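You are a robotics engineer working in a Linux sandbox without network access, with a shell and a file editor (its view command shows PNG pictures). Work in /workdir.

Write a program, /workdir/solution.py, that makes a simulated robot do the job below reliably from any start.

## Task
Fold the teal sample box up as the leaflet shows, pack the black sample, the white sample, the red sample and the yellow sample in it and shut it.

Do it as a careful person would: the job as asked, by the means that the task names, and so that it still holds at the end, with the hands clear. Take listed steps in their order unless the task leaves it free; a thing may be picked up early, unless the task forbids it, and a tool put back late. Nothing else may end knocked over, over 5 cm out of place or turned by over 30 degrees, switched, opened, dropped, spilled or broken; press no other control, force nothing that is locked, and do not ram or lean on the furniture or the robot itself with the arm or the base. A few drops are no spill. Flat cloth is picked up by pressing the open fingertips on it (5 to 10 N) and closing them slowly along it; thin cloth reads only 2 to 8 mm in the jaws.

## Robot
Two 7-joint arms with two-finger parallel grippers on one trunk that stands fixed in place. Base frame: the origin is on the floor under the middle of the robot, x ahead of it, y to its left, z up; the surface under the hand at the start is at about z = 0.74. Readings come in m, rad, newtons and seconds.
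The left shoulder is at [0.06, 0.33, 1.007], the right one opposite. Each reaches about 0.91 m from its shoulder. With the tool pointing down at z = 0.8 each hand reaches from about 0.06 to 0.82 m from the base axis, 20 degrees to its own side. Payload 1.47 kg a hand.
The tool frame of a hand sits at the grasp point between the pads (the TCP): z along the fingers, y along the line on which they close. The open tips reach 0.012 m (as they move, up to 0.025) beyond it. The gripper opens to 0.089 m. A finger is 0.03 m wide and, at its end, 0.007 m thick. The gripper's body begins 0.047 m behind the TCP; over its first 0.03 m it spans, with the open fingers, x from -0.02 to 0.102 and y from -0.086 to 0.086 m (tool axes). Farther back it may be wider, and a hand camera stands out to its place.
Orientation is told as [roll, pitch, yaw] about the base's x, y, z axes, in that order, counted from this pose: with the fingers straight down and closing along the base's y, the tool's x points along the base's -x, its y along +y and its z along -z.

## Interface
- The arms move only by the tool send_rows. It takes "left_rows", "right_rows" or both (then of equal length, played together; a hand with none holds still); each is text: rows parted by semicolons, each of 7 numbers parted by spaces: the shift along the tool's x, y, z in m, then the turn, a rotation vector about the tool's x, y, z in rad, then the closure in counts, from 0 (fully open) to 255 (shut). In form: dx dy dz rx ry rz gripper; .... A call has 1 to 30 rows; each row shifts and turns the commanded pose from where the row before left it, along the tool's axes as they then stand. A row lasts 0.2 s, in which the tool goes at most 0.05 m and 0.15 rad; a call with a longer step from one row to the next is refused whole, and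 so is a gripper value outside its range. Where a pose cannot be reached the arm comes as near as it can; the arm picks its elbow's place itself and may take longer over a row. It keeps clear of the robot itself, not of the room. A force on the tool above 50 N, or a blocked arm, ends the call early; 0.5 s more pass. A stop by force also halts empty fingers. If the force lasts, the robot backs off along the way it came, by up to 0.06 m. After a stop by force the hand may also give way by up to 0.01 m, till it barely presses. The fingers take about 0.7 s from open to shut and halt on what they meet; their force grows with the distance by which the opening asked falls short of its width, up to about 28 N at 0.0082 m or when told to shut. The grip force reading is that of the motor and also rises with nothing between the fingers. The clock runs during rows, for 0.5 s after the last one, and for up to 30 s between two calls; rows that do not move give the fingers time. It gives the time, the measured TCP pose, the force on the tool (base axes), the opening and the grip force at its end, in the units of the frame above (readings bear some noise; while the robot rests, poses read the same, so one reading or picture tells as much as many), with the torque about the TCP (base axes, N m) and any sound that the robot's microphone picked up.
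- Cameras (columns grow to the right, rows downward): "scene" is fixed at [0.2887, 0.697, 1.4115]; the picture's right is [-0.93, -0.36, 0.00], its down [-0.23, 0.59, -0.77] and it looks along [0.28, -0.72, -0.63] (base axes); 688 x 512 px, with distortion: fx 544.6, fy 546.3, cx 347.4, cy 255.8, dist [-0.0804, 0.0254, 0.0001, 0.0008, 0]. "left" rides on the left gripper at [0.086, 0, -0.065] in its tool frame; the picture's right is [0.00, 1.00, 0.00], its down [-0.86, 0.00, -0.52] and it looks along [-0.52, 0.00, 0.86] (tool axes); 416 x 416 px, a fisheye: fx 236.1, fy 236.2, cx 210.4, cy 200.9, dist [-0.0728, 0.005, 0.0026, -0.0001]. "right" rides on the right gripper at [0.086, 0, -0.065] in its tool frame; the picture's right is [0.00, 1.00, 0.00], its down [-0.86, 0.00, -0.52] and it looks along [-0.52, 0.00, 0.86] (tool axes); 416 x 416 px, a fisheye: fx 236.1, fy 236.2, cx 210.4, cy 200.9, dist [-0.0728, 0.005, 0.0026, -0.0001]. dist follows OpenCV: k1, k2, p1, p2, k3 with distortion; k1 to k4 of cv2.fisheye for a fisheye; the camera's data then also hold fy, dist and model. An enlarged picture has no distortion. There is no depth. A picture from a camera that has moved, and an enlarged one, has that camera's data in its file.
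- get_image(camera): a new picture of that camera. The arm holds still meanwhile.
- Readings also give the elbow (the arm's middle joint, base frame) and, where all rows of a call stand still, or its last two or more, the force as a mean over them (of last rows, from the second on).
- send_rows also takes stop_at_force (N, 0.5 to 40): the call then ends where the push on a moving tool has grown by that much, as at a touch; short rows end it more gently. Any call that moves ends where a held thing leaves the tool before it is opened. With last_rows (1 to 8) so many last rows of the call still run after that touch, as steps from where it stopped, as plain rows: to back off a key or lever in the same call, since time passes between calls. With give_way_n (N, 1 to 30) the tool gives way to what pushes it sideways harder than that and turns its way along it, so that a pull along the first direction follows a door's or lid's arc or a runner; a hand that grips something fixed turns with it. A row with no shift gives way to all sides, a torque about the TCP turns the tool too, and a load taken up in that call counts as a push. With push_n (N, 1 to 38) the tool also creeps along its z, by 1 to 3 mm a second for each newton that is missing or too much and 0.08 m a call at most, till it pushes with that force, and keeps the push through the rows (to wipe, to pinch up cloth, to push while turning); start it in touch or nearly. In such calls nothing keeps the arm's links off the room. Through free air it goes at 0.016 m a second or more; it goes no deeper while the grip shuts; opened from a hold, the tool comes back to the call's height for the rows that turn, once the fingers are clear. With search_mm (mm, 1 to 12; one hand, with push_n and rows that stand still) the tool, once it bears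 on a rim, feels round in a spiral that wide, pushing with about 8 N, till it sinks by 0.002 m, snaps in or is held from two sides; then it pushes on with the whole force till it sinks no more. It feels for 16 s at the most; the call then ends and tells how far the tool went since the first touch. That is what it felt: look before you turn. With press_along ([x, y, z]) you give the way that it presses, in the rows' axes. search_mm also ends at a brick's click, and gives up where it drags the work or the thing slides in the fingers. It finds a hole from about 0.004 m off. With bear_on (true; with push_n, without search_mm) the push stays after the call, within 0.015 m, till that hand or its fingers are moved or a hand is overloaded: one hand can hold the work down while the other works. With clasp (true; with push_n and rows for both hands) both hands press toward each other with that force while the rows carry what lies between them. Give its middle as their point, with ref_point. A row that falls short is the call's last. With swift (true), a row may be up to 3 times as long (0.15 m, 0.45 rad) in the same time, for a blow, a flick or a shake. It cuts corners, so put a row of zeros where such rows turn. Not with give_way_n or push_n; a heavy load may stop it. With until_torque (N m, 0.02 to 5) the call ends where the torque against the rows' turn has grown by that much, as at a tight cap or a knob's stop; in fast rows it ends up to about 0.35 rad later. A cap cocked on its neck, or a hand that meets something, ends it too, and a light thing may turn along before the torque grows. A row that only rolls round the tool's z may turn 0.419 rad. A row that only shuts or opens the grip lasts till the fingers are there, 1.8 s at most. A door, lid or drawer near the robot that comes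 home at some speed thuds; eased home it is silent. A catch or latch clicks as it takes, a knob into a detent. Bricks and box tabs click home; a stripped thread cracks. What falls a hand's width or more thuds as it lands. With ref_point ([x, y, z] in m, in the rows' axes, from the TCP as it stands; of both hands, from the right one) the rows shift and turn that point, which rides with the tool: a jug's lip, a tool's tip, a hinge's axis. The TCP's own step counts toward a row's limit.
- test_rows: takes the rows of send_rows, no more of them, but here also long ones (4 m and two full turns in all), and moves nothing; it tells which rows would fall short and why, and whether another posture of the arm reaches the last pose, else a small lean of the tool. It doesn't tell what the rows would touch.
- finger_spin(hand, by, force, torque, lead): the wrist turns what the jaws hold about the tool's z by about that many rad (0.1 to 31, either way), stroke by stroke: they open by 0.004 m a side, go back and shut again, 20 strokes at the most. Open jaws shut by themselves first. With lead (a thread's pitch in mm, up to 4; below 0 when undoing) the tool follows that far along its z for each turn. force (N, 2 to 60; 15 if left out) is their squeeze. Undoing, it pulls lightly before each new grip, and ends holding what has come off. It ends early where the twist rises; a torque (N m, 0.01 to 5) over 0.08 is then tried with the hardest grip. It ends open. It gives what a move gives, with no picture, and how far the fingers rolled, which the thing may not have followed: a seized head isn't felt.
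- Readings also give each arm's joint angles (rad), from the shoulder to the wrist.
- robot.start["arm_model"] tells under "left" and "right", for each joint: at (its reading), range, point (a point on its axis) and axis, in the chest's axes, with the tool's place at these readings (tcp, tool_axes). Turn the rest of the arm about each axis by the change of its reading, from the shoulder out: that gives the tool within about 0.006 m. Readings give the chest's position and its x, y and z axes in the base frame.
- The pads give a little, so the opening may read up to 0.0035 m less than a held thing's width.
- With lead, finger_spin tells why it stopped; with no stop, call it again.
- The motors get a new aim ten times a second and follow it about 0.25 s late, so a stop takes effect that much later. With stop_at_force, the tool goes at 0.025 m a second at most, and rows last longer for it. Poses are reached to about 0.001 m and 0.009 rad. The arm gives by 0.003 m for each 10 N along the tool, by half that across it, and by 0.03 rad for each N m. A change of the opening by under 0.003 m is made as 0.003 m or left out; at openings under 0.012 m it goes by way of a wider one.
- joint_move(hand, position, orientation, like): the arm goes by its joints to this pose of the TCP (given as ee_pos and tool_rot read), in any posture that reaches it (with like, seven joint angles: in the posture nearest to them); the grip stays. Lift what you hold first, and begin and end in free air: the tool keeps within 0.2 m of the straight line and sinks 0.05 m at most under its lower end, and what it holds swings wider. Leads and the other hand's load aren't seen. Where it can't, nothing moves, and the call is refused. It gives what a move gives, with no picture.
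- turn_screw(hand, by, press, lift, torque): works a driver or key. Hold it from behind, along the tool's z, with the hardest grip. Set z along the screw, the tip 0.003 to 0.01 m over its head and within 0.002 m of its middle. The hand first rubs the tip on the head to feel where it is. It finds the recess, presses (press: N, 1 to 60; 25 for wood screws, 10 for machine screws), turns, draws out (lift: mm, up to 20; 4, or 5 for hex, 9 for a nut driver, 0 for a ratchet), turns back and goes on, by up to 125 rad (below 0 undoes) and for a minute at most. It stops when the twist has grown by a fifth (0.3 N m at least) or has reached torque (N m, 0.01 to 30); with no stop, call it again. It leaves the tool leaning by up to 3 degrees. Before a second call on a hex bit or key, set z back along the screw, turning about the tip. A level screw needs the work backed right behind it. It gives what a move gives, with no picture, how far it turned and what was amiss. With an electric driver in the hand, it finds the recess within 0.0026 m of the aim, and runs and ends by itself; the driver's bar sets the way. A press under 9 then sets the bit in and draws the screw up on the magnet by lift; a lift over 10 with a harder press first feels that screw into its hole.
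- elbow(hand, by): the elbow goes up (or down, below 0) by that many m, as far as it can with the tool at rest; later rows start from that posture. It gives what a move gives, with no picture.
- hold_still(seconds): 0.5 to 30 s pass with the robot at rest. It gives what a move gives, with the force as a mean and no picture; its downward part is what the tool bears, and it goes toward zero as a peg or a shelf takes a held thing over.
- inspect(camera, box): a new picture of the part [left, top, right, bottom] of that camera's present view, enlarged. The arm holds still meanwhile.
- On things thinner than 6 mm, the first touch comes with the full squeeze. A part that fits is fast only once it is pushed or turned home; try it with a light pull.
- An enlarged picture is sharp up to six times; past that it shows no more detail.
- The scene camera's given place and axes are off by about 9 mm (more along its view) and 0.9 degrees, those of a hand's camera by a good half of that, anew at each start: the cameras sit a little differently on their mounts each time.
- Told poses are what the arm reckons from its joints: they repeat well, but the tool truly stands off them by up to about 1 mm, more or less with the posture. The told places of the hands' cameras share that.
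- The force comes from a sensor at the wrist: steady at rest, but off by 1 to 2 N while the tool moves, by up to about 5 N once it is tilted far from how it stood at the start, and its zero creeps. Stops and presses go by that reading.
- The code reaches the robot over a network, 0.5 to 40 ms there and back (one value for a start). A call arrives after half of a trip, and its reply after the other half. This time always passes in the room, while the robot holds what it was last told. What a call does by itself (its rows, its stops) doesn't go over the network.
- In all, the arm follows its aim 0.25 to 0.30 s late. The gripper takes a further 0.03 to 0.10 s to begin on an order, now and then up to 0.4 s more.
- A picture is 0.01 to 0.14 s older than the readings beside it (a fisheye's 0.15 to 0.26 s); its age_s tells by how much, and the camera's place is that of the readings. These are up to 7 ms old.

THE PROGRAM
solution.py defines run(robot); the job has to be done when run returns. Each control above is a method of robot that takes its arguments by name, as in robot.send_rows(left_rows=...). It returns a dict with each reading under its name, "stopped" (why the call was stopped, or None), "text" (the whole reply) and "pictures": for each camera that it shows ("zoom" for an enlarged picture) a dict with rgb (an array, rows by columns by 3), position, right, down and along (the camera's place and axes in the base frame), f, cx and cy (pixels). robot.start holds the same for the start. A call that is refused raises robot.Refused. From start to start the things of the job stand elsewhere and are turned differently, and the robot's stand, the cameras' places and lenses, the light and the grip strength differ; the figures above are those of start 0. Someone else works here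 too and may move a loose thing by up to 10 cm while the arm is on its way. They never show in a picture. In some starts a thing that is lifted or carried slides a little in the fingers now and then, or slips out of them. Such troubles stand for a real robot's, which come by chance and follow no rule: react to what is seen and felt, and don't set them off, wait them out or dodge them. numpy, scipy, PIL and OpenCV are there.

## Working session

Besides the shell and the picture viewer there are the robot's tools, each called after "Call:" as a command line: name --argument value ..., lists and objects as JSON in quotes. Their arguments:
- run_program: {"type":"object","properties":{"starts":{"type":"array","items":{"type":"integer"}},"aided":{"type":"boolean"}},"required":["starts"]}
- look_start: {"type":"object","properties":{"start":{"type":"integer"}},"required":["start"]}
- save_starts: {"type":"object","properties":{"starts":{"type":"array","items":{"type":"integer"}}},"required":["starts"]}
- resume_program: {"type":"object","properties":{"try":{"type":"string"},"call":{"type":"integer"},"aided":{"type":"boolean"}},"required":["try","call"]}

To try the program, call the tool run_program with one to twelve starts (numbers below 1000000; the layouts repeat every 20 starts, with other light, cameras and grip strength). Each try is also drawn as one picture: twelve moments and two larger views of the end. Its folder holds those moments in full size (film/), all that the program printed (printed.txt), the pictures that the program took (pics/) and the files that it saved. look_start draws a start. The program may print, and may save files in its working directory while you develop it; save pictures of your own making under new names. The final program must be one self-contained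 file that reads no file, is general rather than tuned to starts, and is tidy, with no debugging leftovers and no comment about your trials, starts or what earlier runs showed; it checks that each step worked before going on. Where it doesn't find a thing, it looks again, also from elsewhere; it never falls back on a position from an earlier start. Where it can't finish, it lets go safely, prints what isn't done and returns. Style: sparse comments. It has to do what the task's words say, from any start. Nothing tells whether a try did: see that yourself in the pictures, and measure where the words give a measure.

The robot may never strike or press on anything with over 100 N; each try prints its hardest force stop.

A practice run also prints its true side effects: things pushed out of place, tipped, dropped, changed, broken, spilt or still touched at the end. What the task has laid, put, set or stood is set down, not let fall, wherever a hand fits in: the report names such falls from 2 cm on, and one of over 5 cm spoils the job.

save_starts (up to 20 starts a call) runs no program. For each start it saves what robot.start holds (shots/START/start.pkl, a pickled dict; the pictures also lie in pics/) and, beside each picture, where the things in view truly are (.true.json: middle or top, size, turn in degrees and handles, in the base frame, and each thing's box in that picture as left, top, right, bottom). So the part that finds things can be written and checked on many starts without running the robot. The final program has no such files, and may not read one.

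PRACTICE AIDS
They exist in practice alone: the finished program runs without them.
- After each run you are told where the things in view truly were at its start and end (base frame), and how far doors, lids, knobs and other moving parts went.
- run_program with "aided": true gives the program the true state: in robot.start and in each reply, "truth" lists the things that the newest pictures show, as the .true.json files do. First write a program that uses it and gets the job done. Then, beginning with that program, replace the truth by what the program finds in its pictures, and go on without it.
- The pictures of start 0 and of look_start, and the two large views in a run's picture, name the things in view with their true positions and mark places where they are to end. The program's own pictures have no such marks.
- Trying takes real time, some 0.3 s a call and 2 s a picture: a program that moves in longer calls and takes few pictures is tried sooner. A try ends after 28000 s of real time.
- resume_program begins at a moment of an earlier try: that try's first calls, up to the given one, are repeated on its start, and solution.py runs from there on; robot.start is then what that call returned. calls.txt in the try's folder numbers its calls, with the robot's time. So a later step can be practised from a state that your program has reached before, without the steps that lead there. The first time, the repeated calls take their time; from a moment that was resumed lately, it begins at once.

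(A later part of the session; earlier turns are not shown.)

```bash
cd /workdir && cat core.py
```

```text
"""Fold a roll-end mailer box, pack four samples in it and shut it. Lengths are in mm, angles in degrees."""
from collections import namedtuple

import cv2
import numpy as np
from scipy.spatial.transform import Rotation

X, Y, UP = np.eye(3)
TABLE = 740.0
DOWN = np.diag([-1.0, 1.0, -1.0])
SIDE = {'left': 1, 'right': -1}
OPEN = 88.0


class Trouble(Exception):
    pass


class Slipped(Trouble):
    pass


def V(*a):
    return np.array(a, float)


def sin(a):
    return np.sin(np.radians(a))


def cos(a):
    return np.cos(np.radians(a))


def heading(v):
    return np.degrees(np.arctan2(v[1], v[0]))


def wrap(a, period=360):
    return (a + period / 2) % period - period / 2


def rot(axis, a):
    return Rotation.from_rotvec(np.asarray(axis, float) * np.radians(a)).as_matrix()


def rz(a):
    return rot(UP, a)


def lean(toward, a):
    return rot(np.cross(UP, toward), a)


def camera_toward(d):
    return rz(heading(-d))


def overhang(opening):
    """How far the fingertips reach beyond the TCP."""
    return np.sqrt(55.0 ** 2 - (opening / 2 - 9.0) ** 2) - 30.04


class Pose(namedtuple('Pose', 'p R opening')):
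    def moved(self, d):
        return self._replace(p=self.p + d)

    def turned(self, about, R):
        return Pose(about + R @ (self.p - about), R @ self.R, self.opening)

    def opened(self, opening):
        return self._replace(opening=opening)

    def above(self, height):
        return self.moved(UP * max(0, TABLE + height + overhang(self.opening) - self.p[2]))


class Frame:
    """A frame on the table, mirrored where the lid lies to the robot's right."""

    def __init__(self, origin, R):
        self.origin, self.R = np.asarray(origin, float), R
        self.mirror = 1 if np.linalg.det(R) > 0 else -1
        self.yaw = heading(R[:, 0])

    @staticmethod
    def flat(x, y, yaw=0.0, mirror=1):
        return Frame((x, y, TABLE), rz(yaw) @ np.diag([1.0, mirror, 1.0]))

    def world(self, q):
        return self.origin + np.asarray(q, float) @ self.R.T

    def local(self, p):
        return (np.asarray(p, float) - self.origin) @ self.R

    def turned(self, about, R):
        return Frame(about + R @ (self.origin - about), R @ self.R)

    def tip(self, q, Q, opening=0.0, finger=None):
        """Pose with the fingertips' middle at q, or else the pad's end of the finger that lies toward `finger`."""
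        T = Q @ DOWN
        q = np.asarray(q, float) - T[:, 2] * overhang(opening)
        if finger is not None:
            q = q - np.sign(T[:, 1] @ finger) * T[:, 1] * opening / 2
        return Pose(self.world(q), self.R @ T @ np.diag([1.0, self.mirror, 1.0]), opening)


def shoulder(hand):
    return V(60, 330 * SIDE[hand], 1007)


def spare_reach(hand, pose):
    d = pose.p - 269 * pose.R[:, 2] - shoulder(hand)
    along = d @ pose.R[:, 2]
    return 649 - np.hypot(along, np.sqrt(d @ d - along ** 2) - 76)


def attitude(hand, pose, wrist=0.0):
    """Lean (a rotation vector) and yaw of a pose; the yaw is the one nearest to this angle of the last joint."""
    tilt = np.cross(UP, -pose.R[:, 2])
    size = np.linalg.norm(tilt)
    tilt = tilt / max(size, 1e-9) * np.degrees(np.arctan2(size, -pose.R[2, 2]))
    middle = heading(pose.p - shoulder(hand)) + SIDE[hand] * (172 + wrist)
    return np.r_[tilt, middle + wrap(heading((rot(tilt, -1) @ pose.R @ DOWN)[:, 0]) - middle)]


class Arms:
    """Moves the hands through absolute poses."""

    def __init__(self, robot):
        self.robot = robot
        self.now = dict(robot.start)
        self.aim = {h: self.pose(h) for h in SIDE}

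    def call(self, name, **arguments):
        try:
            reply = getattr(self.robot, name)(**arguments)
        except self.robot.Refused as error:
            raise Trouble(f'a call was refused: {error}')
        self.now.update(reply)
        return reply

    def pose(self, hand):
        R = Rotation.from_euler('xyz', self.now[hand + '_tool_rot']).as_matrix() @ DOWN
        return Pose(V(*self.now[hand + '_ee_pos']) * 1000, R, min(max(self.now[hand + '_grip_width'] * 1000, 0), OPEN))

    def force(self, hand):
        return V(*self.now[hand + '_ft_force'])

    def wait(self, seconds):
        self.call('hold_still', seconds=seconds)

    def path(self, hand, poses, step, turn):
        last = self.aim[hand]
        before = attitude(hand, last, np.degrees(self.now[hand + '_joint angles'][6]))
        path = []
        for pose in poses:
            after = attitude(hand, pose)
            change = after - before
            swing = np.linalg.norm(change[:3]) + abs(change[3])
            rows = int(np.ceil(max(np.linalg.norm(pose.p - last.p) / step, swing / turn, 1e-6)))
            for f in np.arange(1, rows + 1) / rows:
                a = before + f * change
                path.append(Pose(last.p + f * (pose.p - last.p), rot(a[:3], 1) @ rz(a[3]) @ DOWN,
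                                 last.opening + f * (pose.opening - last.opening)))
            last, before = pose, after
        return path

    def rows(self, hand, path):
        rows = []
        for a, b in zip([self.aim[hand]] + path, path):
            step = np.r_[a.R.T @ (b.p - a.p) / 1000, Rotation.from_matrix(a.R.T @ b.R).as_rotvec()]
            closure = int(np.clip(round((88.9 - b.opening) / 0.351), 0, 255)) if b.opening > 0.5 else 255
            rows.append(' '.join(f'{v:.6f}' for v in step) + f' {closure}')
        return '; '.join(rows)

    def go(self, hand, *poses, step=40.0, turn=7.5, touch=None, carrying=False):
        """Go through the poses; with `touch`, stop at that force and tell whether something was met."""
        poses = list(poses)
        path = self.path(hand, poses, step, turn)
        options = {'stop_at_force': touch} if touch else {}
        while path:
            part = path[:30]
            reply = self.call('send_rows', **{hand + '_rows': self.rows(hand, part)}, **options)
            stopped = reply['stopped']
            if not stopped and 'out of reach' not in reply['text']:
                self.aim[hand], path = part[-1], path[30:]
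                continue
            row = min(int(stopped.split()[3]), len(part)) if stopped and stopped.split()[3].isdigit() else 1
            self.aim[hand] = self.pose(hand).opened(part[row - 1].opening)
            if not stopped:
                raise Trouble(f'the {hand} hand cannot reach a pose')
            if 'as much as was asked' in stopped:
                return True
            if 'left the tool' not in stopped:
                raise Trouble(stopped)
            if carrying:
                raise Slipped('a sample slipped out of the fingers')
            path = self.path(hand, path[row - 1:], step * 1.1, turn * 1.1)
        return False

    def shift(self, hand, d, **options):
        return self.go(hand, self.aim[hand].moved(d), **options)

    def grip(self, hand, opening):
        self.go(hand, self.aim[hand].opened(opening))

    def feel(self, hand, pose, step=5.0, limit=6):
        """Go slowly to a pose whose way has to be free."""
        if self.go(hand, pose, step=step, touch=limit):
            raise Trouble(f'the {hand} hand met something on its way')

    def travel(self, hand, *poses, height, **options):
        way = [self.aim[hand].above(height)] + [pose.above(height) for pose in poses]
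        self.go(hand, *way, poses[-1], **options)

    def settle(self, hand, pose):
        """Make up for the arm's giving way under load."""
        for _ in range(2):
            self.shift(hand, np.clip(pose.p - self.pose(hand).p, -4, 4), step=2)

    def press(self, hand, pose, newtons):
        self.feel(hand, pose.moved(12 * UP))
        self.wait(0.5)
        zero = self.force(hand)[2]
        if not self.go(hand, pose.moved(-6 * UP), step=1.5, touch=3):
            raise Trouble(f'the {hand} hand found nothing to press on')
        self.keep_pressing(hand, zero + newtons)
        return zero

    def keep_pressing(self, hand, reading):
        for _ in range(5):
            missing = reading - self.force(hand)[2]
            if abs(missing) < 1.5:
                break
            self.shift(hand, -UP * np.clip(missing / 3.3, -3, 3), step=1.5)
```

```bash
cd /workdir && cat job.py
```

```text
ENDS = {'near': -1, 'far': 1}
SLOTS = {'black': (36.5, 29), 'white': (-36.5, 29), 'red': (36.5, -25), 'yellow': (-36.5, -25)}
INSET = 33.0


def U(a):
    """The direction at this angle from the box's y, seen from its side."""
    return V(0, cos(a), sin(a))


def W(a):
    return V(0, -cos(a), sin(a))


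def pusher(frame, hinge, e, length, a, tilt=20.0, low=10.0, bite=3.0, camera=-1):
    """Shut fingers, leaning toward e, whose narrow side holds at angle a a panel that lay along e."""
    along, out = cos(a) * e + sin(a) * UP, sin(a) * e - cos(a) * UP
    back, side = sin(tilt) * e + cos(tilt) * UP, cos(tilt) * e - sin(tilt) * UP
    if a < 90 - tilt:
        bite *= min(1, (90 - tilt - a) / 30) if bite > 0 else 1
        corner = hinge + (length - bite) * along + 1.5 * out - (low - 3) * back + 3 * side
    else:
        corner = hinge + (length - low + 3) * along + 4.5 * out
    return frame.tip(corner + 12 * side - 3 * back, lean(e, tilt) @ camera_toward(camera * e))


def steps(*states, size=6.0):
    """States between the given ones, at most `size` apart."""
    states = np.array(states, float)
    out = [states[0]]
    for a, b in zip(states, states[1:]):
        out += list(np.linspace(a, b, int(np.ceil(np.max(np.abs(b - a)) / size + 1e-9)) + 1)[1:])
    return out


class Job:
    def __init__(self, robot):
        self.arms = Arms(robot)
        self.eyes = Eyes(self.arms)
        self.angles = dict.fromkeys(CREASES, 0.0)
        self.box = self.table = None
        self.samples = {}
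        self.lid_hand, self.front_hand = 'left', 'right'

    def outward(self, hand):
        return Y if hand == self.lid_hand else -Y

    def look(self, hand, *free, shift=8.0):
        self.box, self.angles = self.eyes.card(hand, self.box, self.angles, free, shift)

    def hover(self, hand, x, y, camera, height=125.0, opening=0.0):
        pose = self.box.tip((x, y, height), camera_toward(camera), opening)
        way = [pose]
        if self.arms.aim[hand].R[:, 0] @ pose.R[:, 0] < 0.7:
            aside = self.box.R @ self.outward(hand) * 90
            way = [self.arms.aim[hand].moved(aside), pose.moved(aside), pose]
        self.arms.travel(hand, *way, height=min(height, 125))

    def park(self, hand, height=260.0):
        pose = Frame.flat(self.table.origin[0] + 40, 400 * SIDE[hand]).tip((0, 0, 260), camera_toward(Y * SIDE[hand]), OPEN)
        self.arms.travel(hand, pose, height=height)

    def hold(self, hand, x, y, tilt, opening=0.0, camera=None, newtons=22):
        e = self.outward(hand)
        pose = self.box.tip((x, y, 3), lean(e, tilt) @ camera_toward(e if camera is None else camera), opening)
        self.arms.travel(hand, pose.moved(35 * UP).above(70), height=90)
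        self.arms.go(hand, pose.moved(60 * UP))
        return self.arms.press(hand, pose, newtons)

    def inset(self, y):
        return self.table.local(self.box.world((0, y, 0)))[0]

    def line_up(self, holder, looker, y):
        """Slide the held card till enough of it juts out over the table's edge at y."""
        for _ in range(4):
            off = INSET - self.inset(y)
            if abs(off) < 5:
                return
            self.slide(holder, self.table.R[:, 0] * np.clip(off, -25, 25))
            self.look(looker, shift=15)
        raise Trouble('the card does not slide to the table edge')

    def slide(self, hand, d):
        self.arms.shift(hand, d, step=6)
        self.box = Frame(self.box.origin + d, self.box.R)

    def survey(self):
        for hand, side in SIDE.items():
            self.arms.travel(hand, Pose(V(470, 370 * side, 1080), camera_toward(Y * side) @ DOWN, OPEN), height=280)
        self.box, self.table, self.samples = self.eyes.survey()
        self.lid_hand, self.front_hand = ('left', 'right')[::self.box.mirror]

    def workplace(self):
        """A place along the table's edge where card and hands keep clear of the samples' boards."""
        spots = self.table.local([sample.origin for sample in self.samples.values()])[:, :2]
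        used = np.float32([(0, -190), (120, -190), (175, -135), (205, -45), (205, 250), (120, 315), (0, 315)])

        def cost(y):
            gap = min(-cv2.pointPolygonTest(used, (float(p[0]), float(p[1] - y)), True) for p in spots)
            return abs(y + 60) - 10 * min(gap, 100)
        return min(np.arange(-130.0, 11, 5), key=cost)

    def drag(self, y, within):
        hand, middle = self.lid_hand, V(0, 55, 0)
        goal = self.table.world(V(INSET, y, 0) + middle)
        for _ in range(7):
            self.arms.travel(hand, self.box.tip(middle + 230 * UP, camera_toward(X), OPEN), height=150)
            self.look(hand, shift=110)
            start = self.box.world(middle)
            turn = self.table.yaw - self.box.yaw
            off = (goal - start) @ self.table.R
            if abs(off[0]) < within and abs(off[1]) < 12 and abs(turn) < within / 4:
                return
            pose = self.box.tip(middle + 3 * UP, camera_toward(X), OPEN)
            self.arms.go(hand, pose.moved(25 * UP))
            self.arms.press(hand, pose, 10)
            self.arms.go(hand, self.arms.aim[hand].turned(start, rz(turn)).moved(goal - start), step=8, turn=2)
            self.arms.shift(hand, 15 * UP, step=5)
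            self.box = Frame(self.table.world((INSET, y, 0)), self.table.R)
        raise Trouble('the blank does not follow the fingers')

    def set_up(self):
        self.survey()
        y = self.workplace()
        self.drag(y, 16)
        views = []
        for hand in (self.lid_hand, self.front_hand):
            for x, along, height, camera in ((20, 130, 200, Y), (0, 50, 260, X), (20, -30, 170, -Y))[::int(self.outward(hand)[1])]:
                self.arms.travel(hand, self.box.tip((x, along, height), camera_toward(camera), OPEN), height=150)
                views.append(self.eyes.view(hand))
            self.park(hand)
        self.box, self.table = self.eyes.calibrate(views, self.box, self.table)
        self.drag(y, 4)

    def fold(self, hand, frame, hinge, e, length, start, top, hold=0.0, camera=-1):
        def at(a, bite=3.0):
            return pusher(frame, hinge, e, length, a, np.interp(a, (120, 160), (20, 12)), bite=bite, camera=camera)
        first = max(0.0, min(start, 0.45 * start + 18))
        clear = at(first, -14)
        self.arms.go(hand, clear.moved(45 * UP))
        self.arms.feel(hand, clear)
        way = [at(a) for a in steps(first, top)]
        self.arms.go(hand, *way, step=5)
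        if hold:
            self.arms.settle(hand, way[-1])
            self.arms.wait(hold)
        self.note(hand)
        back = [at(a) for a in steps(top, max(0.45 * (top - 20), 20), size=10)]
        self.arms.go(hand, *back, back[-1].moved(frame.R @ (8 * e + 50 * UP)), step=10)

    def seesaw(self, name, holder, worker, spot, hinge, length):
        """Tip the card over the table's edge, so that the fingers get under a far panel and start its fold."""
        for _ in range(3):
            zero = self.hold(holder, -26, spot, 25, OPEN, newtons=24)
            self.hover(worker, 110, hinge[1], -X)
            self.look(worker, name, shift=12)
            self.line_up(holder, worker, spot)
            level = self.arms.aim[holder]
            tilt = rot(np.cross(self.table.R[:, 0], UP), 7)
            self.arms.go(holder, level.turned(self.table.origin, tilt), turn=1)
            self.arms.keep_pressing(holder, zero + 24)
            self.fold(worker, self.box.turned(self.table.origin, tilt), hinge, X, length, self.angles[name], 85)
            self.arms.go(holder, level, turn=1)
            self.hover(worker, 110, hinge[1], -X)
            self.angles[name] = 35
            self.look(worker, name, shift=12)
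            self.arms.shift(holder, 20 * UP, step=5)
            if self.angles[name] > 24:
                return
        raise Trouble(f'the {name} does not come up')

    def stand_up(self, name, hand, hinge, length, least, top):
        """Overfold a side or a wing till it stays upright by itself."""
        e = X * np.sign(hinge[0])
        self.hover(hand, 110 * e[0], hinge[1], -e)
        self.look(hand, name, shift=12)
        for _ in range(4):
            self.fold(hand, self.box, hinge, e, length, self.angles[name], top, hold=12)
            self.hover(hand, 110 * e[0], hinge[1], -e)
            self.angles[name] = least
            self.look(hand, name)
            if self.angles[name] >= least:
                return
            if self.angles[name] > 60:
                top = min(top + (least + 2 - self.angles[name]) / 0.65, 175)
        raise Trouble(f'the {name} does not stay up')

    def sides(self):
        hinges = {end: V(86.3 * s, -35, 1.5) for end, s in ENDS.items()}
        self.park(self.front_hand)
        self.seesaw('far side', self.lid_hand, self.front_hand, 25, hinges['far'], 48.4)
        self.hold(self.lid_hand, 0, 40, 30)
        for end in ('far', 'near'):
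            self.stand_up(end + ' side', self.front_hand, hinges[end], 48.4, 86, 151)

    def ears(self, hand, which):
        """The inner finger sweeps each ear round; the outer one backs the side."""
        e = self.outward(hand)
        names = [f'{end} {which} ear' for end in ENDS]
        self.hover(hand, 0, 95 * e[1], e, opening=62)
        self.look(hand, *names, shift=12)
        for name, s in zip(names, ENDS.values()):
            def at(b, off=0.0):
                q = V(86.3 * s, 0, 20) + 73.2 * e + np.interp(b, (90, 165), (35, 45)) * (cos(b) * e - s * sin(b) * X)
                q += (1.5 + off) * (sin(b) * e + s * cos(b) * X) + 15 * e + s * np.interp(b, (0, 35, 80, 100), (12, 7, 7, 0)) * X
                opening = np.clip(87.8 - s * q[0] + np.interp(b, (100, 130), (10, 0)), 13, 62) if b > 90 else 62
                return self.box.tip(q, camera_toward(e), opening, -s * X)
            top = 156
            for _ in range(4):
                first = max(0, self.angles[name] - 25)
                clear = at(first, 36 if first == 0 else 0)
                self.arms.go(hand, clear.moved(45 * UP))
                self.arms.feel(hand, clear)
                self.arms.go(hand, *[at(b) for b in steps(first, top)], step=6)
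                self.arms.wait(1.5)
                self.note(hand)
                self.arms.go(hand, *[at(b) for b in (145, 120, 100, 92)], at(92, 12), at(92, 12).moved(50 * UP), step=8)
                self.hover(hand, 0, 95 * e[1], e, opening=62)
                self.angles[name] = 86
                self.look(hand, name, name.split()[0] + ' side')
                if self.angles[name] >= 82:
                    break
                if self.angles[name] > 60:
                    top = min(top + (86 - self.angles[name]) / 0.6, 168)
            else:
                raise Trouble(f'the {name} does not stay in')

    def front_ears(self):
        self.ears(self.front_hand, 'front')

    def front_wall(self):
        hand, names = self.front_hand, ('front wall', 'wall top', 'inner wall')
        self.line_up(self.lid_hand, hand, -150)
        self.fold(hand, self.box, V(-62, -76.5, 1.5), -Y, 104.8, 0, 70, camera=1)
        self.hover(hand, 0, -150, -Y, 150)
        self.angles['front wall'] = 30
        self.look(hand, 'front wall')
        if self.angles['front wall'] < 15:
            raise Trouble('the front wall does not come up')

        def at(a, over, bite=3.0):
            bend = V(0, -76.5, 1.5) + 48 * W(a) + 6.8 * W(a + over / 2)
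            return pusher(self.box, bend, -Y, 46.7, a + over, low=13, bite=bite, camera=1)
        start = (self.angles['front wall'] - 3, 2)
        self.arms.go(hand, at(*start, -14).moved(30 * UP))
        self.arms.feel(hand, at(*start, -14))
        self.arms.go(hand, *[at(*s) for s in steps(start, (70, 12), (90, 15), (90, 50), (88, 80), (90, 120))], step=5)
        self.note(hand)
        way = [at(*s) for s in steps((90, 120), (80, 90), (60, 65), (42, 45), size=10)]
        self.arms.go(hand, *way, way[-1].moved(self.box.R @ V(0, -10, 50)), step=8)
        self.hover(hand, 0, -130, X, 160, 62)
        self.angles.update(zip(names, (50, 50, 2)))
        self.look(hand, *names[:2])

    def roll(self):
        """Bring the inner wall over and down between the fingers, pinch it home and seat its tabs."""
        hand, Q = self.front_hand, camera_toward(X)

        def over(a, bent):
            angle = a + bent
            tilt = np.interp(angle, (195, 262), (40, 0))
            q = V(0, -76.5, 1.5) + 48 * W(a) + 6.8 * W(a + min(bent, 90)) + 35 * W(angle) + 1.5 * W(angle - 90)
            q -= U(tilt) * np.interp(angle, (125, 155), (7, 0))
            opening = (q[1] + 78) / cos(tilt) + np.interp(angle, (180, 215), (6, 0)) if angle > 180 else 62
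            return self.box.tip(q, lean(-Y, tilt) @ Q, min(opening, 62), Y)

        def down(angle, tilt, depth):
            q = V(0, -76.5, 49.5) + 6.8 * W(185) + depth * W(angle) + 1.5 * W(angle - 90)
            opening = (q[1] + 78) / cos(tilt) if tilt > 0 else (q - V(0, -78, 50)) @ U(tilt)
            return self.box.tip(q, lean(-Y, tilt) @ Q, opening, Y)
        start = (self.angles['front wall'] - 7, self.angles['wall top'] + 1)
        clear = over(*start).moved(self.box.R @ (-20 * Y))
        self.arms.go(hand, clear.moved(40 * UP))
        self.arms.feel(hand, clear)
        self.arms.go(hand, *[over(*s) for s in steps(start, (55, 58), (75, 70), (90, 85), (90, 120), size=4)], step=4)
        self.note(hand)
        self.arms.go(hand, *[down(*s) for s in ((225, 15, 37), (235, 2, 40), (245, -8, 42))], step=2, turn=3)
        self.note(hand)
        for s in ((252, -7, 42), (258, -4, 42), (264, -1, 41), (270, 2, 41)):
            self.arms.go(hand, down(*s), step=1.5, turn=1)
        self.note(hand)
        self.arms.grip(hand, 0)
        for _ in range(4):
            self.note(hand)
            if self.arms.pose(hand).opening < 11.5:
                break
            for tilt in (-6, 4):
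                self.arms.go(hand, down(270, tilt, 41).opened(0), turn=2)
        else:
            raise Trouble('the inner wall does not go home')
        self.arms.grip(hand, 30)
        self.arms.shift(hand, 70 * UP, step=10)
        self.arms.grip(hand, 0)
        self.angles.update({name: 90.0 for name in CREASES if name.endswith(('side', 'front ear', 'front wall', 'top', 'inner wall'))})
        self.hover(hand, 0, -71, X)
        self.look(hand)
        seat = self.box.tip((0, -72, 52), Q)
        self.arms.go(hand, seat.moved(25 * UP))
        self.arms.press(hand, seat, 20)
        self.arms.shift(hand, 30 * UP, step=10)
        self.hover(hand, 0, -71, X)
        self.look(hand, 'front wall')
        if self.angles['front wall'] < 85:
            raise Trouble('the front wall is not locked')

    def back_ears(self):
        self.arms.shift(self.lid_hand, 20 * UP, step=5)
        self.hover(self.lid_hand, 0, 170, Y)
        self.hold(self.front_hand, 0, -30, 20)
        self.ears(self.lid_hand, 'back')

    def lid_pusher(self, x, length, wall, lid=0.0, bite=4.0, camera=1):
        tilt = np.interp(wall, (0, 70), (45, 35))
        if lid == 0:
            return pusher(self.box, V(x, 76.5, 1.5), Y, length, wall, tilt, 14, bite, camera)
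        return pusher(self.box, V(x, 76.5, 49.6), Y, length - 48.1, 90 + lid, tilt, 14, bite, camera)

    def raise_lid(self, x, length, gap, hold):
        hand = self.lid_hand
        self.hover(hand, 0, 240, -Y)
        self.look(hand, 'back wall', shift=12)
        self.line_up(self.front_hand, hand, 280)

        def at(wall, lid=0.0, bite=4.0):
            return self.lid_pusher(x, length, wall, lid, bite, -1)
        start = max(self.angles['back wall'] - 1, 0)
        self.arms.go(hand, at(start, 0, -gap).moved(70 * UP))
        self.arms.feel(hand, at(start, 0, -gap))
        self.arms.go(hand, *[at(*s) for s in steps((start, 0), (90, 0), (90, 20), size=4)], step=10)
        self.arms.wait(hold)
        self.note(hand)
        way = [at(*s) for s in steps((90, 20), (90, 0), (40, 0), size=10)]
        self.arms.go(hand, *way, way[-1].moved(self.box.R @ V(0, 40, 30)), step=15)
        self.angles.update({'back wall': 42, 'lid': 5})
        self.arms.travel(hand, self.box.tip((0, 200, 250), camera_toward(X)), height=250)
        self.look(hand, 'back wall')
        if self.angles['back wall'] < 25:
            raise Trouble('the back wall does not come up')

    def back_wall(self):
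        """Crease the back wall, then lay the lid down again as a backing for its wings and flap."""
        hand = self.lid_hand
        self.raise_lid(-55, 232.5, 16, 0.5)

        def at(a):
            return self.box.tip(V(0, 76.5, 1.5) + 175 * U(a) + (1.5 + 7 * sin(a)) * U(a + 90), camera_toward(X))
        self.arms.go(hand, at(self.angles['back wall'] + 14))
        self.arms.go(hand, *[at(a) for a in steps(self.angles['back wall'] + 14, 5)], step=10)
        self.arms.press(hand, at(0), 8)
        self.arms.wait(10)
        self.arms.shift(hand, 50 * UP, step=10)
        self.hover(hand, 0, 260, X)
        self.angles.update({'back wall': 3, 'lid': 0})
        self.look(hand, 'back wall')

    def wings(self):
        hinges = {end: V(82 * s, 230, 1.5) for end, s in ENDS.items()}
        self.arms.shift(self.front_hand, 20 * UP, step=5)
        self.hover(self.lid_hand, 0, 330, X)
        self.angles['back wall'] = 0
        self.seesaw('far wing', self.front_hand, self.lid_hand, 156, hinges['far'], 41)
        self.hold(self.front_hand, 0, 160, 25)
        for end in ('far', 'near'):
            self.stand_up(end + ' wing', self.lid_hand, hinges[end], 41, 90.5, 159)

    def flap(self):
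        hand = self.lid_hand
        self.hover(hand, 0, 330, Y)
        self.arms.shift(self.front_hand, 20 * UP, step=5)
        self.hold(self.front_hand, 0, 205, 25, camera=X)
        self.hover(hand, 0, 300, Y)
        self.look(hand, shift=12)
        for _ in range(3):
            self.line_up(self.front_hand, hand, 290)
            self.fold(hand, self.box, V(-56, 267.7, 1.5), Y, 41.3, 0, 100, camera=1)
            self.hover(hand, 0, 300, Y)
            self.angles['flap'] = 48
            self.look(hand, 'flap')
            if self.angles['flap'] > 30:
                return
        raise Trouble('the flap does not come up')

    def open_box(self):
        self.arms.shift(self.front_hand, 20 * UP, step=5)
        self.hold(self.front_hand, 0, -30, 20)
        self.raise_lid(-60, 192, 45, 12)
        self.park(self.lid_hand)
        self.slide(self.front_hand, self.table.R[:, 0] * (118 - self.inset(0)))
        self.arms.shift(self.front_hand, 20 * UP, step=5)
        self.hover(self.front_hand, 0, -20, -Y, 160)
        self.look(self.front_hand, 'back wall', shift=30)
        self.park(self.front_hand)

    def grasp_pose(self, hand, sample, height, opening):
        """Fingers across the sample's length, the camera outward, leaning to the shoulder as far as the reach needs."""
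        d = sample.origin - shoulder(hand)
        camera = sample.R[:, 1] * np.sign(sample.R[:, 1] @ rz(heading(d) + SIDE[hand] * 70)[:, 0])
        for tilt in range(0, 31, 2):
            Q = lean(-rz(heading(d))[:, 0], tilt) @ camera_toward(camera)
            pose = Frame(sample.origin, np.eye(3)).tip((0, 0, 0), Q, opening)
            if spare_reach(hand, pose.moved(-pose.R[:, 2] * 110)) > 15:
                break
        return pose.moved(-pose.R[:, 2] * height)

    def pack(self, name):
        hand = 'left' if self.samples[name].origin[1] > 0 else 'right'
        self.arms.travel(hand, self.grasp_pose(hand, self.samples[name], 110, OPEN), height=0)
        self.samples[name] = self.eyes.sample(hand, name, self.samples[name], 110)
        self.arms.go(hand, self.grasp_pose(hand, self.samples[name], 40, OPEN))
        sample = self.samples[name] = self.eyes.sample(hand, name, self.samples[name], 30)
        self.arms.go(hand, self.grasp_pose(hand, sample, 12, 80), step=20)
        pose = self.grasp_pose(hand, sample, -11, 60)
        self.arms.feel(hand, pose.opened(80))
        self.arms.grip(hand, 54)
        self.note(hand)
        self.arms.shift(hand, -pose.R[:, 2] * 60, step=12, carrying=True)
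        pitch = np.degrees(np.arcsin(pose.R[2, 0]))

        def at(height):
            put = self.box.tip((*SLOTS[name], 10 + height), camera_toward(-Y), 60)
            return put.turned(put.p + put.R[:, 2] * overhang(60), rot(put.R[:, 1], pitch)).opened(54)
        high = Pose(V(self.box.origin[0] + 60, 380 * SIDE[hand], TABLE + 290), pose.R, 54)
        self.arms.go(hand, high, at(250)._replace(p=high.p), at(250), at(130), step=30, carrying=True)
        self.look(hand, shift=20)
        self.arms.go(hand, at(60), step=20, carrying=True)
        self.arms.feel(hand, at(8))
        self.arms.go(hand, at(-2), step=1.5, touch=2)
        self.note(hand)
        self.arms.grip(hand, 66)
        self.arms.shift(hand, 60 * UP, step=10)
        self.arms.shift(hand, 70 * UP)
        self.look(hand)
        self.park(hand)

    def shut(self):
        lid_hand, hand = self.lid_hand, self.front_hand
        self.arms.travel(hand, self.box.tip((0, -20, 170), camera_toward(-Y)), height=250)
        self.look(hand, 'back wall', shift=20)
        self.hover(hand, 0, -190, -Y, 200)

        def behind(wall, lid=0.0):
            return self.lid_pusher(-40, 192, wall, lid, 3)

        def on_flap(lid, flap, off=0.0):
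            angle = 90 + lid + flap
            axis = np.interp(angle, (188, 275), (92, 120))
            corner = V(0, 76.5, 49.6) + 143.1 * U(90 + lid) + 24 * U(angle) + (4.5 + off) * U(angle - 90)
            return self.box.tip(corner + 12 * U(axis + 90) - 3 * U(axis), lean(Y, 90 - axis) @ camera_toward(-Y))

        def backstop(off):
            return pusher(self.box, V(0, 76.5 + off, 1.5), Y, 48, 90, low=9, camera=1)
        start = self.angles['back wall'] - 4
        self.arms.travel(lid_hand, behind(start).moved(self.box.R @ (55 * Y)), height=240)
        self.arms.feel(lid_hand, behind(start))
        self.arms.go(lid_hand, *[behind(*s) for s in steps((start, 0), (90, 0), (90, 51), size=4)], step=10)
        self.note(lid_hand)
        self.arms.go(hand, on_flap(50, 48, 30))
        self.arms.go(hand, *[on_flap(*s) for s in steps((50, 48), (51, 76))], step=6)
        self.arms.go(lid_hand, behind(90, 51).moved(self.box.R @ V(0, 15, 15)), backstop(30).moved(100 * UP), backstop(30), step=20)
        self.arms.go(lid_hand, backstop(0), step=4)
        self.note(hand)
        self.arms.go(hand, *[on_flap(*s) for s in steps((51, 76), (56, 90), (62, 104), (69, 112), size=3)], step=6)
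        self.note(hand)
        self.arms.go(hand, *[on_flap(*s) for s in steps((69, 112), (74, 110), (76, 106), size=2)], step=4)
        self.note(hand)
        self.arms.go(hand, on_flap(76, 106, 8), on_flap(76, 106, 15).moved(10 * UP), step=3)
        self.arms.shift(hand, 40 * UP, step=15)
        self.arms.go(hand, self.box.tip((0, -45, 100), camera_toward(-Y)), step=15)
        self.arms.feel(hand, self.box.tip((0, -45, 52), camera_toward(-Y)), step=3, limit=8)
        self.arms.wait(5)
        self.note(hand)
        self.arms.shift(hand, 20 * UP, step=5)
        self.arms.go(lid_hand, backstop(20), backstop(60).moved(100 * UP), step=10)
        self.park(lid_hand)
        self.hover(hand, 0, -20, -Y, 160)
        self.angles.update({'back wall': 88, 'lid': 91, 'flap': 88})
        self.look(hand, 'lid')
        self.park(hand)

    def stages(self):
        stages = [('setting the blank at the table edge', self.set_up), ('the sides', self.sides), ('the front ears', self.front_ears),
                  ('the front wall', self.front_wall), ('rolling the inner wall in', self.roll), ('the back ears', self.back_ears),
                  ('the back wall', self.back_wall), ('the wings', self.wings), ('the flap', self.flap), ('raising the lid', self.open_box)]
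        stages += [(f'packing the {name} sample', lambda name=name: self.pack(name)) for name in SLOTS]
        return stages + [('shutting the lid', self.shut)]
```

```bash
cd /workdir && cat devtruth.py dev.py mk.py cam.py; ls; nproc; free -g
```

```text
import pickle
CREASES = [f'{e} {p}' for e in ('near', 'far') for p in ('side', 'front ear', 'back ear', 'wing')] + ['front wall', 'wall top', 'inner wall', 'back wall', 'lid', 'flap']
class Eyes:
    def __init__(s, arms): s.arms = arms
    def view(s, hand): return s.arms.call('get_image', camera=hand)['pictures'][hand]
    def survey(s):
        P = {}
        for h in ('left', 'right', 'scene'): s.view(h); P.update(truth(s.arms.now))
        s.arms.now['truth'] = list(P.values()); B = true_frame(s.arms.now, None); g = s.arms
        h = 'right'; R = camera_toward(-Y) @ DOWN; keep = g.aim[h]
        g.go(h, Pose(V(235, -330, 900), R, 0), Pose(V(235, -330, 800), R, 0)); g.feel(h, Pose(V(235, -330, 756), R, 0))
        g.go(h, Pose(V(480, -330, 756), R, 0), step=4, touch=3); g.shift(h, -6 * X); g.shift(h, 10 * X, step=0.7, touch=2.5); edge = g.pose(h).p[0] + 7; print('edge %.1f' % edge)
        g.shift(h, -15 * X); g.travel(h, keep, height=200)
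        return B, Frame.flat(edge, 0, 0, B.mirror), {k: true_sample(P[k + ' sample']) for k in SLOTS}
    def calibrate(s, views, B, T): return B, T
    def card(s, hand, B, angles, free, shift):
        s.view(hand); B = true_frame(s.arms.now, B); t = true_angles(s.arms.now, B)
        if any(k not in t for k in free): print('   unseen', [k for k in free if k not in t])
        return B, {**angles, **t}
    def sample(s, hand, name, old, within):
        s.view(hand); return true_sample(truth(s.arms.now)[name + ' sample'])
import pickle, traceback
def truth(r): return {t['name'].replace('teal sample box ', ''): t for t in r.get('truth') or []}
def true_name(k, m):
    n, f = ('left', 'right')[::m]
    return k.replace('near', n).replace('far', f).replace('wing', 'lid wing').replace('flap', 'lid flap')
def true_angles(r, B): T = truth(r); return {k: T[true_name(k, B.mirror)]['now'] for k in CREASES if true_name(k, B.mirror) in T}
def true_sample(t): return Frame(V(*t['centre']) * 1000 + 9 * UP, rz(t['yaw']))
def true_frame(r, old):
    T = truth(r); ys = []
    for k, off in (('left side', 90), ('right side', 90), ('front wall', 0), ('back wall', 0), ('lid', 0), ('lid flap', 0), ('wall top', 0), ('inner wall', 0)):
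        if k in T: ys.append(heading(T[k]['axis']) - off)
    b = T.get('teal sample box'); y0 = b['yaw'] if b else old.yaw + (180 if old.mirror < 0 else 0)
    if not ys: return old
    yaw = y0 + np.mean([wrap(y - y0, 180) for y in ys] + ([0] * 4 if b else []))
    os_ = [V(*b['centre'][:2])] if b else []
    for k, v in (('left side', (-86.3, 0)), ('right side', (86.3, 0)), ('front wall', (0, -76.5)), ('back wall', (0, 76.5))):
        if k in T: os_.append(V(*T[k]['pivot'][:2]) - rz(yaw)[:2, :2] @ V(*v) / 1000)
    if not os_: return old
    return Frame.flat(*np.mean(os_, 0) * 1000, wrap(yaw, 180), 1 if cos(yaw) > 0 else -1)
def short(k): return ''.join(w[0] for w in k.split()).upper()
class Dev(Job):
    shown = {}
    def state(s):
        t = true_angles(s.arms.now, s.box); ch = {k: v for k, v in t.items() if abs(v - s.shown.get(k, 0)) > 1.5}; s.shown.update(ch)
        b = truth(s.arms.now).get('teal sample box', {})
        return ' '.join('%s=%.0f' % (short(k), v) for k, v in ch.items()) + (' tilt%d' % b['tilt'] if b.get('tilt') else '')
    def note(s, hand): print('  *%d %s F%s w%.1f' % (N[0], s.state(), np.round(s.arms.force(hand)).astype(int), s.arms.pose(hand).opening))
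    def look(s, hand, *free, **k):
        before = (s.box, dict(s.angles))
        try: Job.look(s, hand, *free, **k)
        finally:
            LOOKS.append(dict(n=N[0], hand=hand, free=free, k=k, box=(before[0].origin, before[0].R), angles=before[1], stage=STAGE[0])); s.keep()
        T = true_frame(s.arms.now, s.box); t = true_angles(s.arms.now, s.box); e = T.local(s.box.origin)
        err = ' '.join('%s:%.0f(%+.0f)' % (short(f), s.angles[f], s.angles[f] - t[f] if f in t else 99) for f in free)
        print('  %d in%.0f y%.0f %.1f e(%.1f %.1f %.1f) %s | %s' % (N[0], s.inset(0), s.table.local(s.box.origin)[1], s.box.yaw - s.table.yaw, e[0], e[1], s.box.yaw - T.yaw, err, s.state()))
    def keep(s): STATES[N[0]] = pickle.dumps(dict(box=(s.box.origin, s.box.R), table=(s.table.origin, s.table.R), angles=s.angles, samples={k: (v.origin, v.R) for k, v in s.samples.items()}, mount=getattr(s.eyes, 'mount', None), aim={h: tuple(p) for h, p in s.arms.aim.items()}))
N = [0]; LOOKS = []; PICS = {}; STATES = {}; STAGE = ['']
def run(robot):
    job = Dev(robot); call = job.arms.call; first = 0
    def logged(name, **k):
        r = call(name, **k); N[0] += 1
        if name == 'get_image': PICS[N[0]] = dict(cam=k['camera'], pic=r['pictures'][k['camera']], truth=r.get('truth'), poses={h: tuple(job.arms.pose(h)) for h in SIDE}, stage=STAGE[0])
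        for l in r['text'].split('\n'):
            if name != 'get_image' and l.strip() and not l.startswith(('left_', 'right_', 'chest', 'time', 'left joints allow', 'right joints allow', 'stops so far')) and 'as much as was asked' not in l and 'left the tool' not in l: print('  NOTE[%d]' % N[0], l[:230])
        return r
    job.arms.call = logged
    if RESUME:
        N[0], first, st = RESUME; st = pickle.loads(st)
        job.box, job.table, job.angles = Frame(*st['box']), Frame(*st['table']), st['angles']; job.samples = {k: Frame(*v) for k, v in st['samples'].items()}
        job.lid_hand, job.front_hand = ('left', 'right')[::job.box.mirror]; job.arms.aim = {h: Pose(*p) for h, p in st['aim'].items()}
        if st['mount'] is not None: job.eyes.mount = st['mount']
    try:
        for i, (name, stage) in enumerate(job.stages()):
            if not first <= i < LAST: continue
            print('[%d] %s @%d' % (i, name, N[0])); STAGE[0] = name
            if job.box: job.keep()
            stage()
        print('DONE', N[0])
    except Trouble as e: print('TROUBLE', N[0], e, [f.name for f in traceback.extract_tb(e.__traceback__)][1:], job.state() if job.box else '')
    finally:
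        if job.box: job.keep()
        pickle.dump(dict(looks=LOOKS, pics=PICS, states=STATES), open('dump.pkl', 'wb'))
import sys,pickle
# mk.py truth|dev [last] [run call stage]
a=sys.argv[1:]; parts={'truth':['core','devtruth','job','dev'],'dev':['core','sight','job','dev'],'final':['core','sight','job','main']}[a[0]]
s=''.join(open(p+'.py').read() for p in parts)
if a[0]!='final':
    s+='LAST = %s\n'%(a[1] if len(a)>1 else 99)
    s+='RESUME = %r\n'%((int(a[3]),int(a[4]),pickle.load(open(a[2]+'/dump.pkl','rb'))['states'][int(a[3])]),) if len(a)>2 else 'RESUME = None\n'
else: s=''.join(l for l in s.splitlines(True) if 'self.note(' not in l)
open('solution.py','w').write(s); compile(s,'s','exec')
import numpy as np, cv2, json
def project(p,P):
    d=np.asarray(P,float)-np.asarray(p['position'])
    x,y,z=d@np.asarray(p['right']),d@np.asarray(p['down']),d@np.asarray(p['along'])
    ok=z>1e-3; z=np.where(ok,z,1e-3)
    a,b=x/z,y/z; k=p.get('dist')
    if k is not None and p.get('model')=='fisheye':
        r=np.hypot(a,b)+1e-12; t=np.arctan(r)
        s=t*(1+k[0]*t**2+k[1]*t**4+k[2]*t**6+k[3]*t**8)/r; a,b=a*s,b*s
    elif k is not None:
        r2=a*a+b*b; ok=ok&(r2<1.5); s=1+k[0]*r2+k[1]*r2**2+k[4]*r2**3
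        a,b=a*s+2*k[2]*a*b+k[3]*(r2+2*a*a),b*s+k[2]*(r2+2*b*b)+2*k[3]*a*b
    u=p['f']*a+p['cx']; v=p.get('fy',p['f'])*b+p['cy']
    return np.where(ok,u,-1e4),np.where(ok,v,-1e4)
def load(path):
    p=json.load(open(path[:-4]+'.json')); p['rgb']=cv2.imread(path)[:,:,::-1].copy(); return p
def ortho(p,x0,x1,y0,y1,res,z=0.743):
    # rows: x from far to near; columns: y from left to right
    X,Y=np.meshgrid(np.arange(x1,x0,-res),np.arange(y1,y0,-res),indexing='ij')
    u,v=project(p,np.stack([X,Y,np.full_like(X,z)],-1))
    return cv2.remap(p['rgb'],u.astype('f4'),v.astype('f4'),cv2.INTER_LINEAR)
cam.py
core.py
dev.py
devtruth.py
e1.py
e10.py
e11.py
e12.py
e13.py
e14.py
e15.py
e16.py
e17.py
e18.py
e19.py
e2.py
e20.py
e3.py
e4.py
e5.py
e6.py
e7.py
e8.py
e9.py
geo.py
job.py
lib0.py
lib1.py
mk.py
mont.py
pics
prim.py
runs
shots
solution.py
start0
v
2
               total        used        free      shared  buff/cache   available
Mem:               3           0           3           0           0           3
Swap:              0           0           0
```

```bash
cd /workdir && sed -i 's/-330/-110/g' devtruth.py && python3 mk.py truth && cat runs/033_start16/printed.txt
```

```text
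[0] setting the blank at the table edge @0
  NOTE[8] right hand out of reach, approached as far as the arm can: row 7 (row 7: the arm would meet the robot's body; short by 0.003 m and 0.0 rad)
TROUBLE 8 the right hand cannot reach a pose ['set_up', 'survey', 'survey', 'feel', 'go'] 
```

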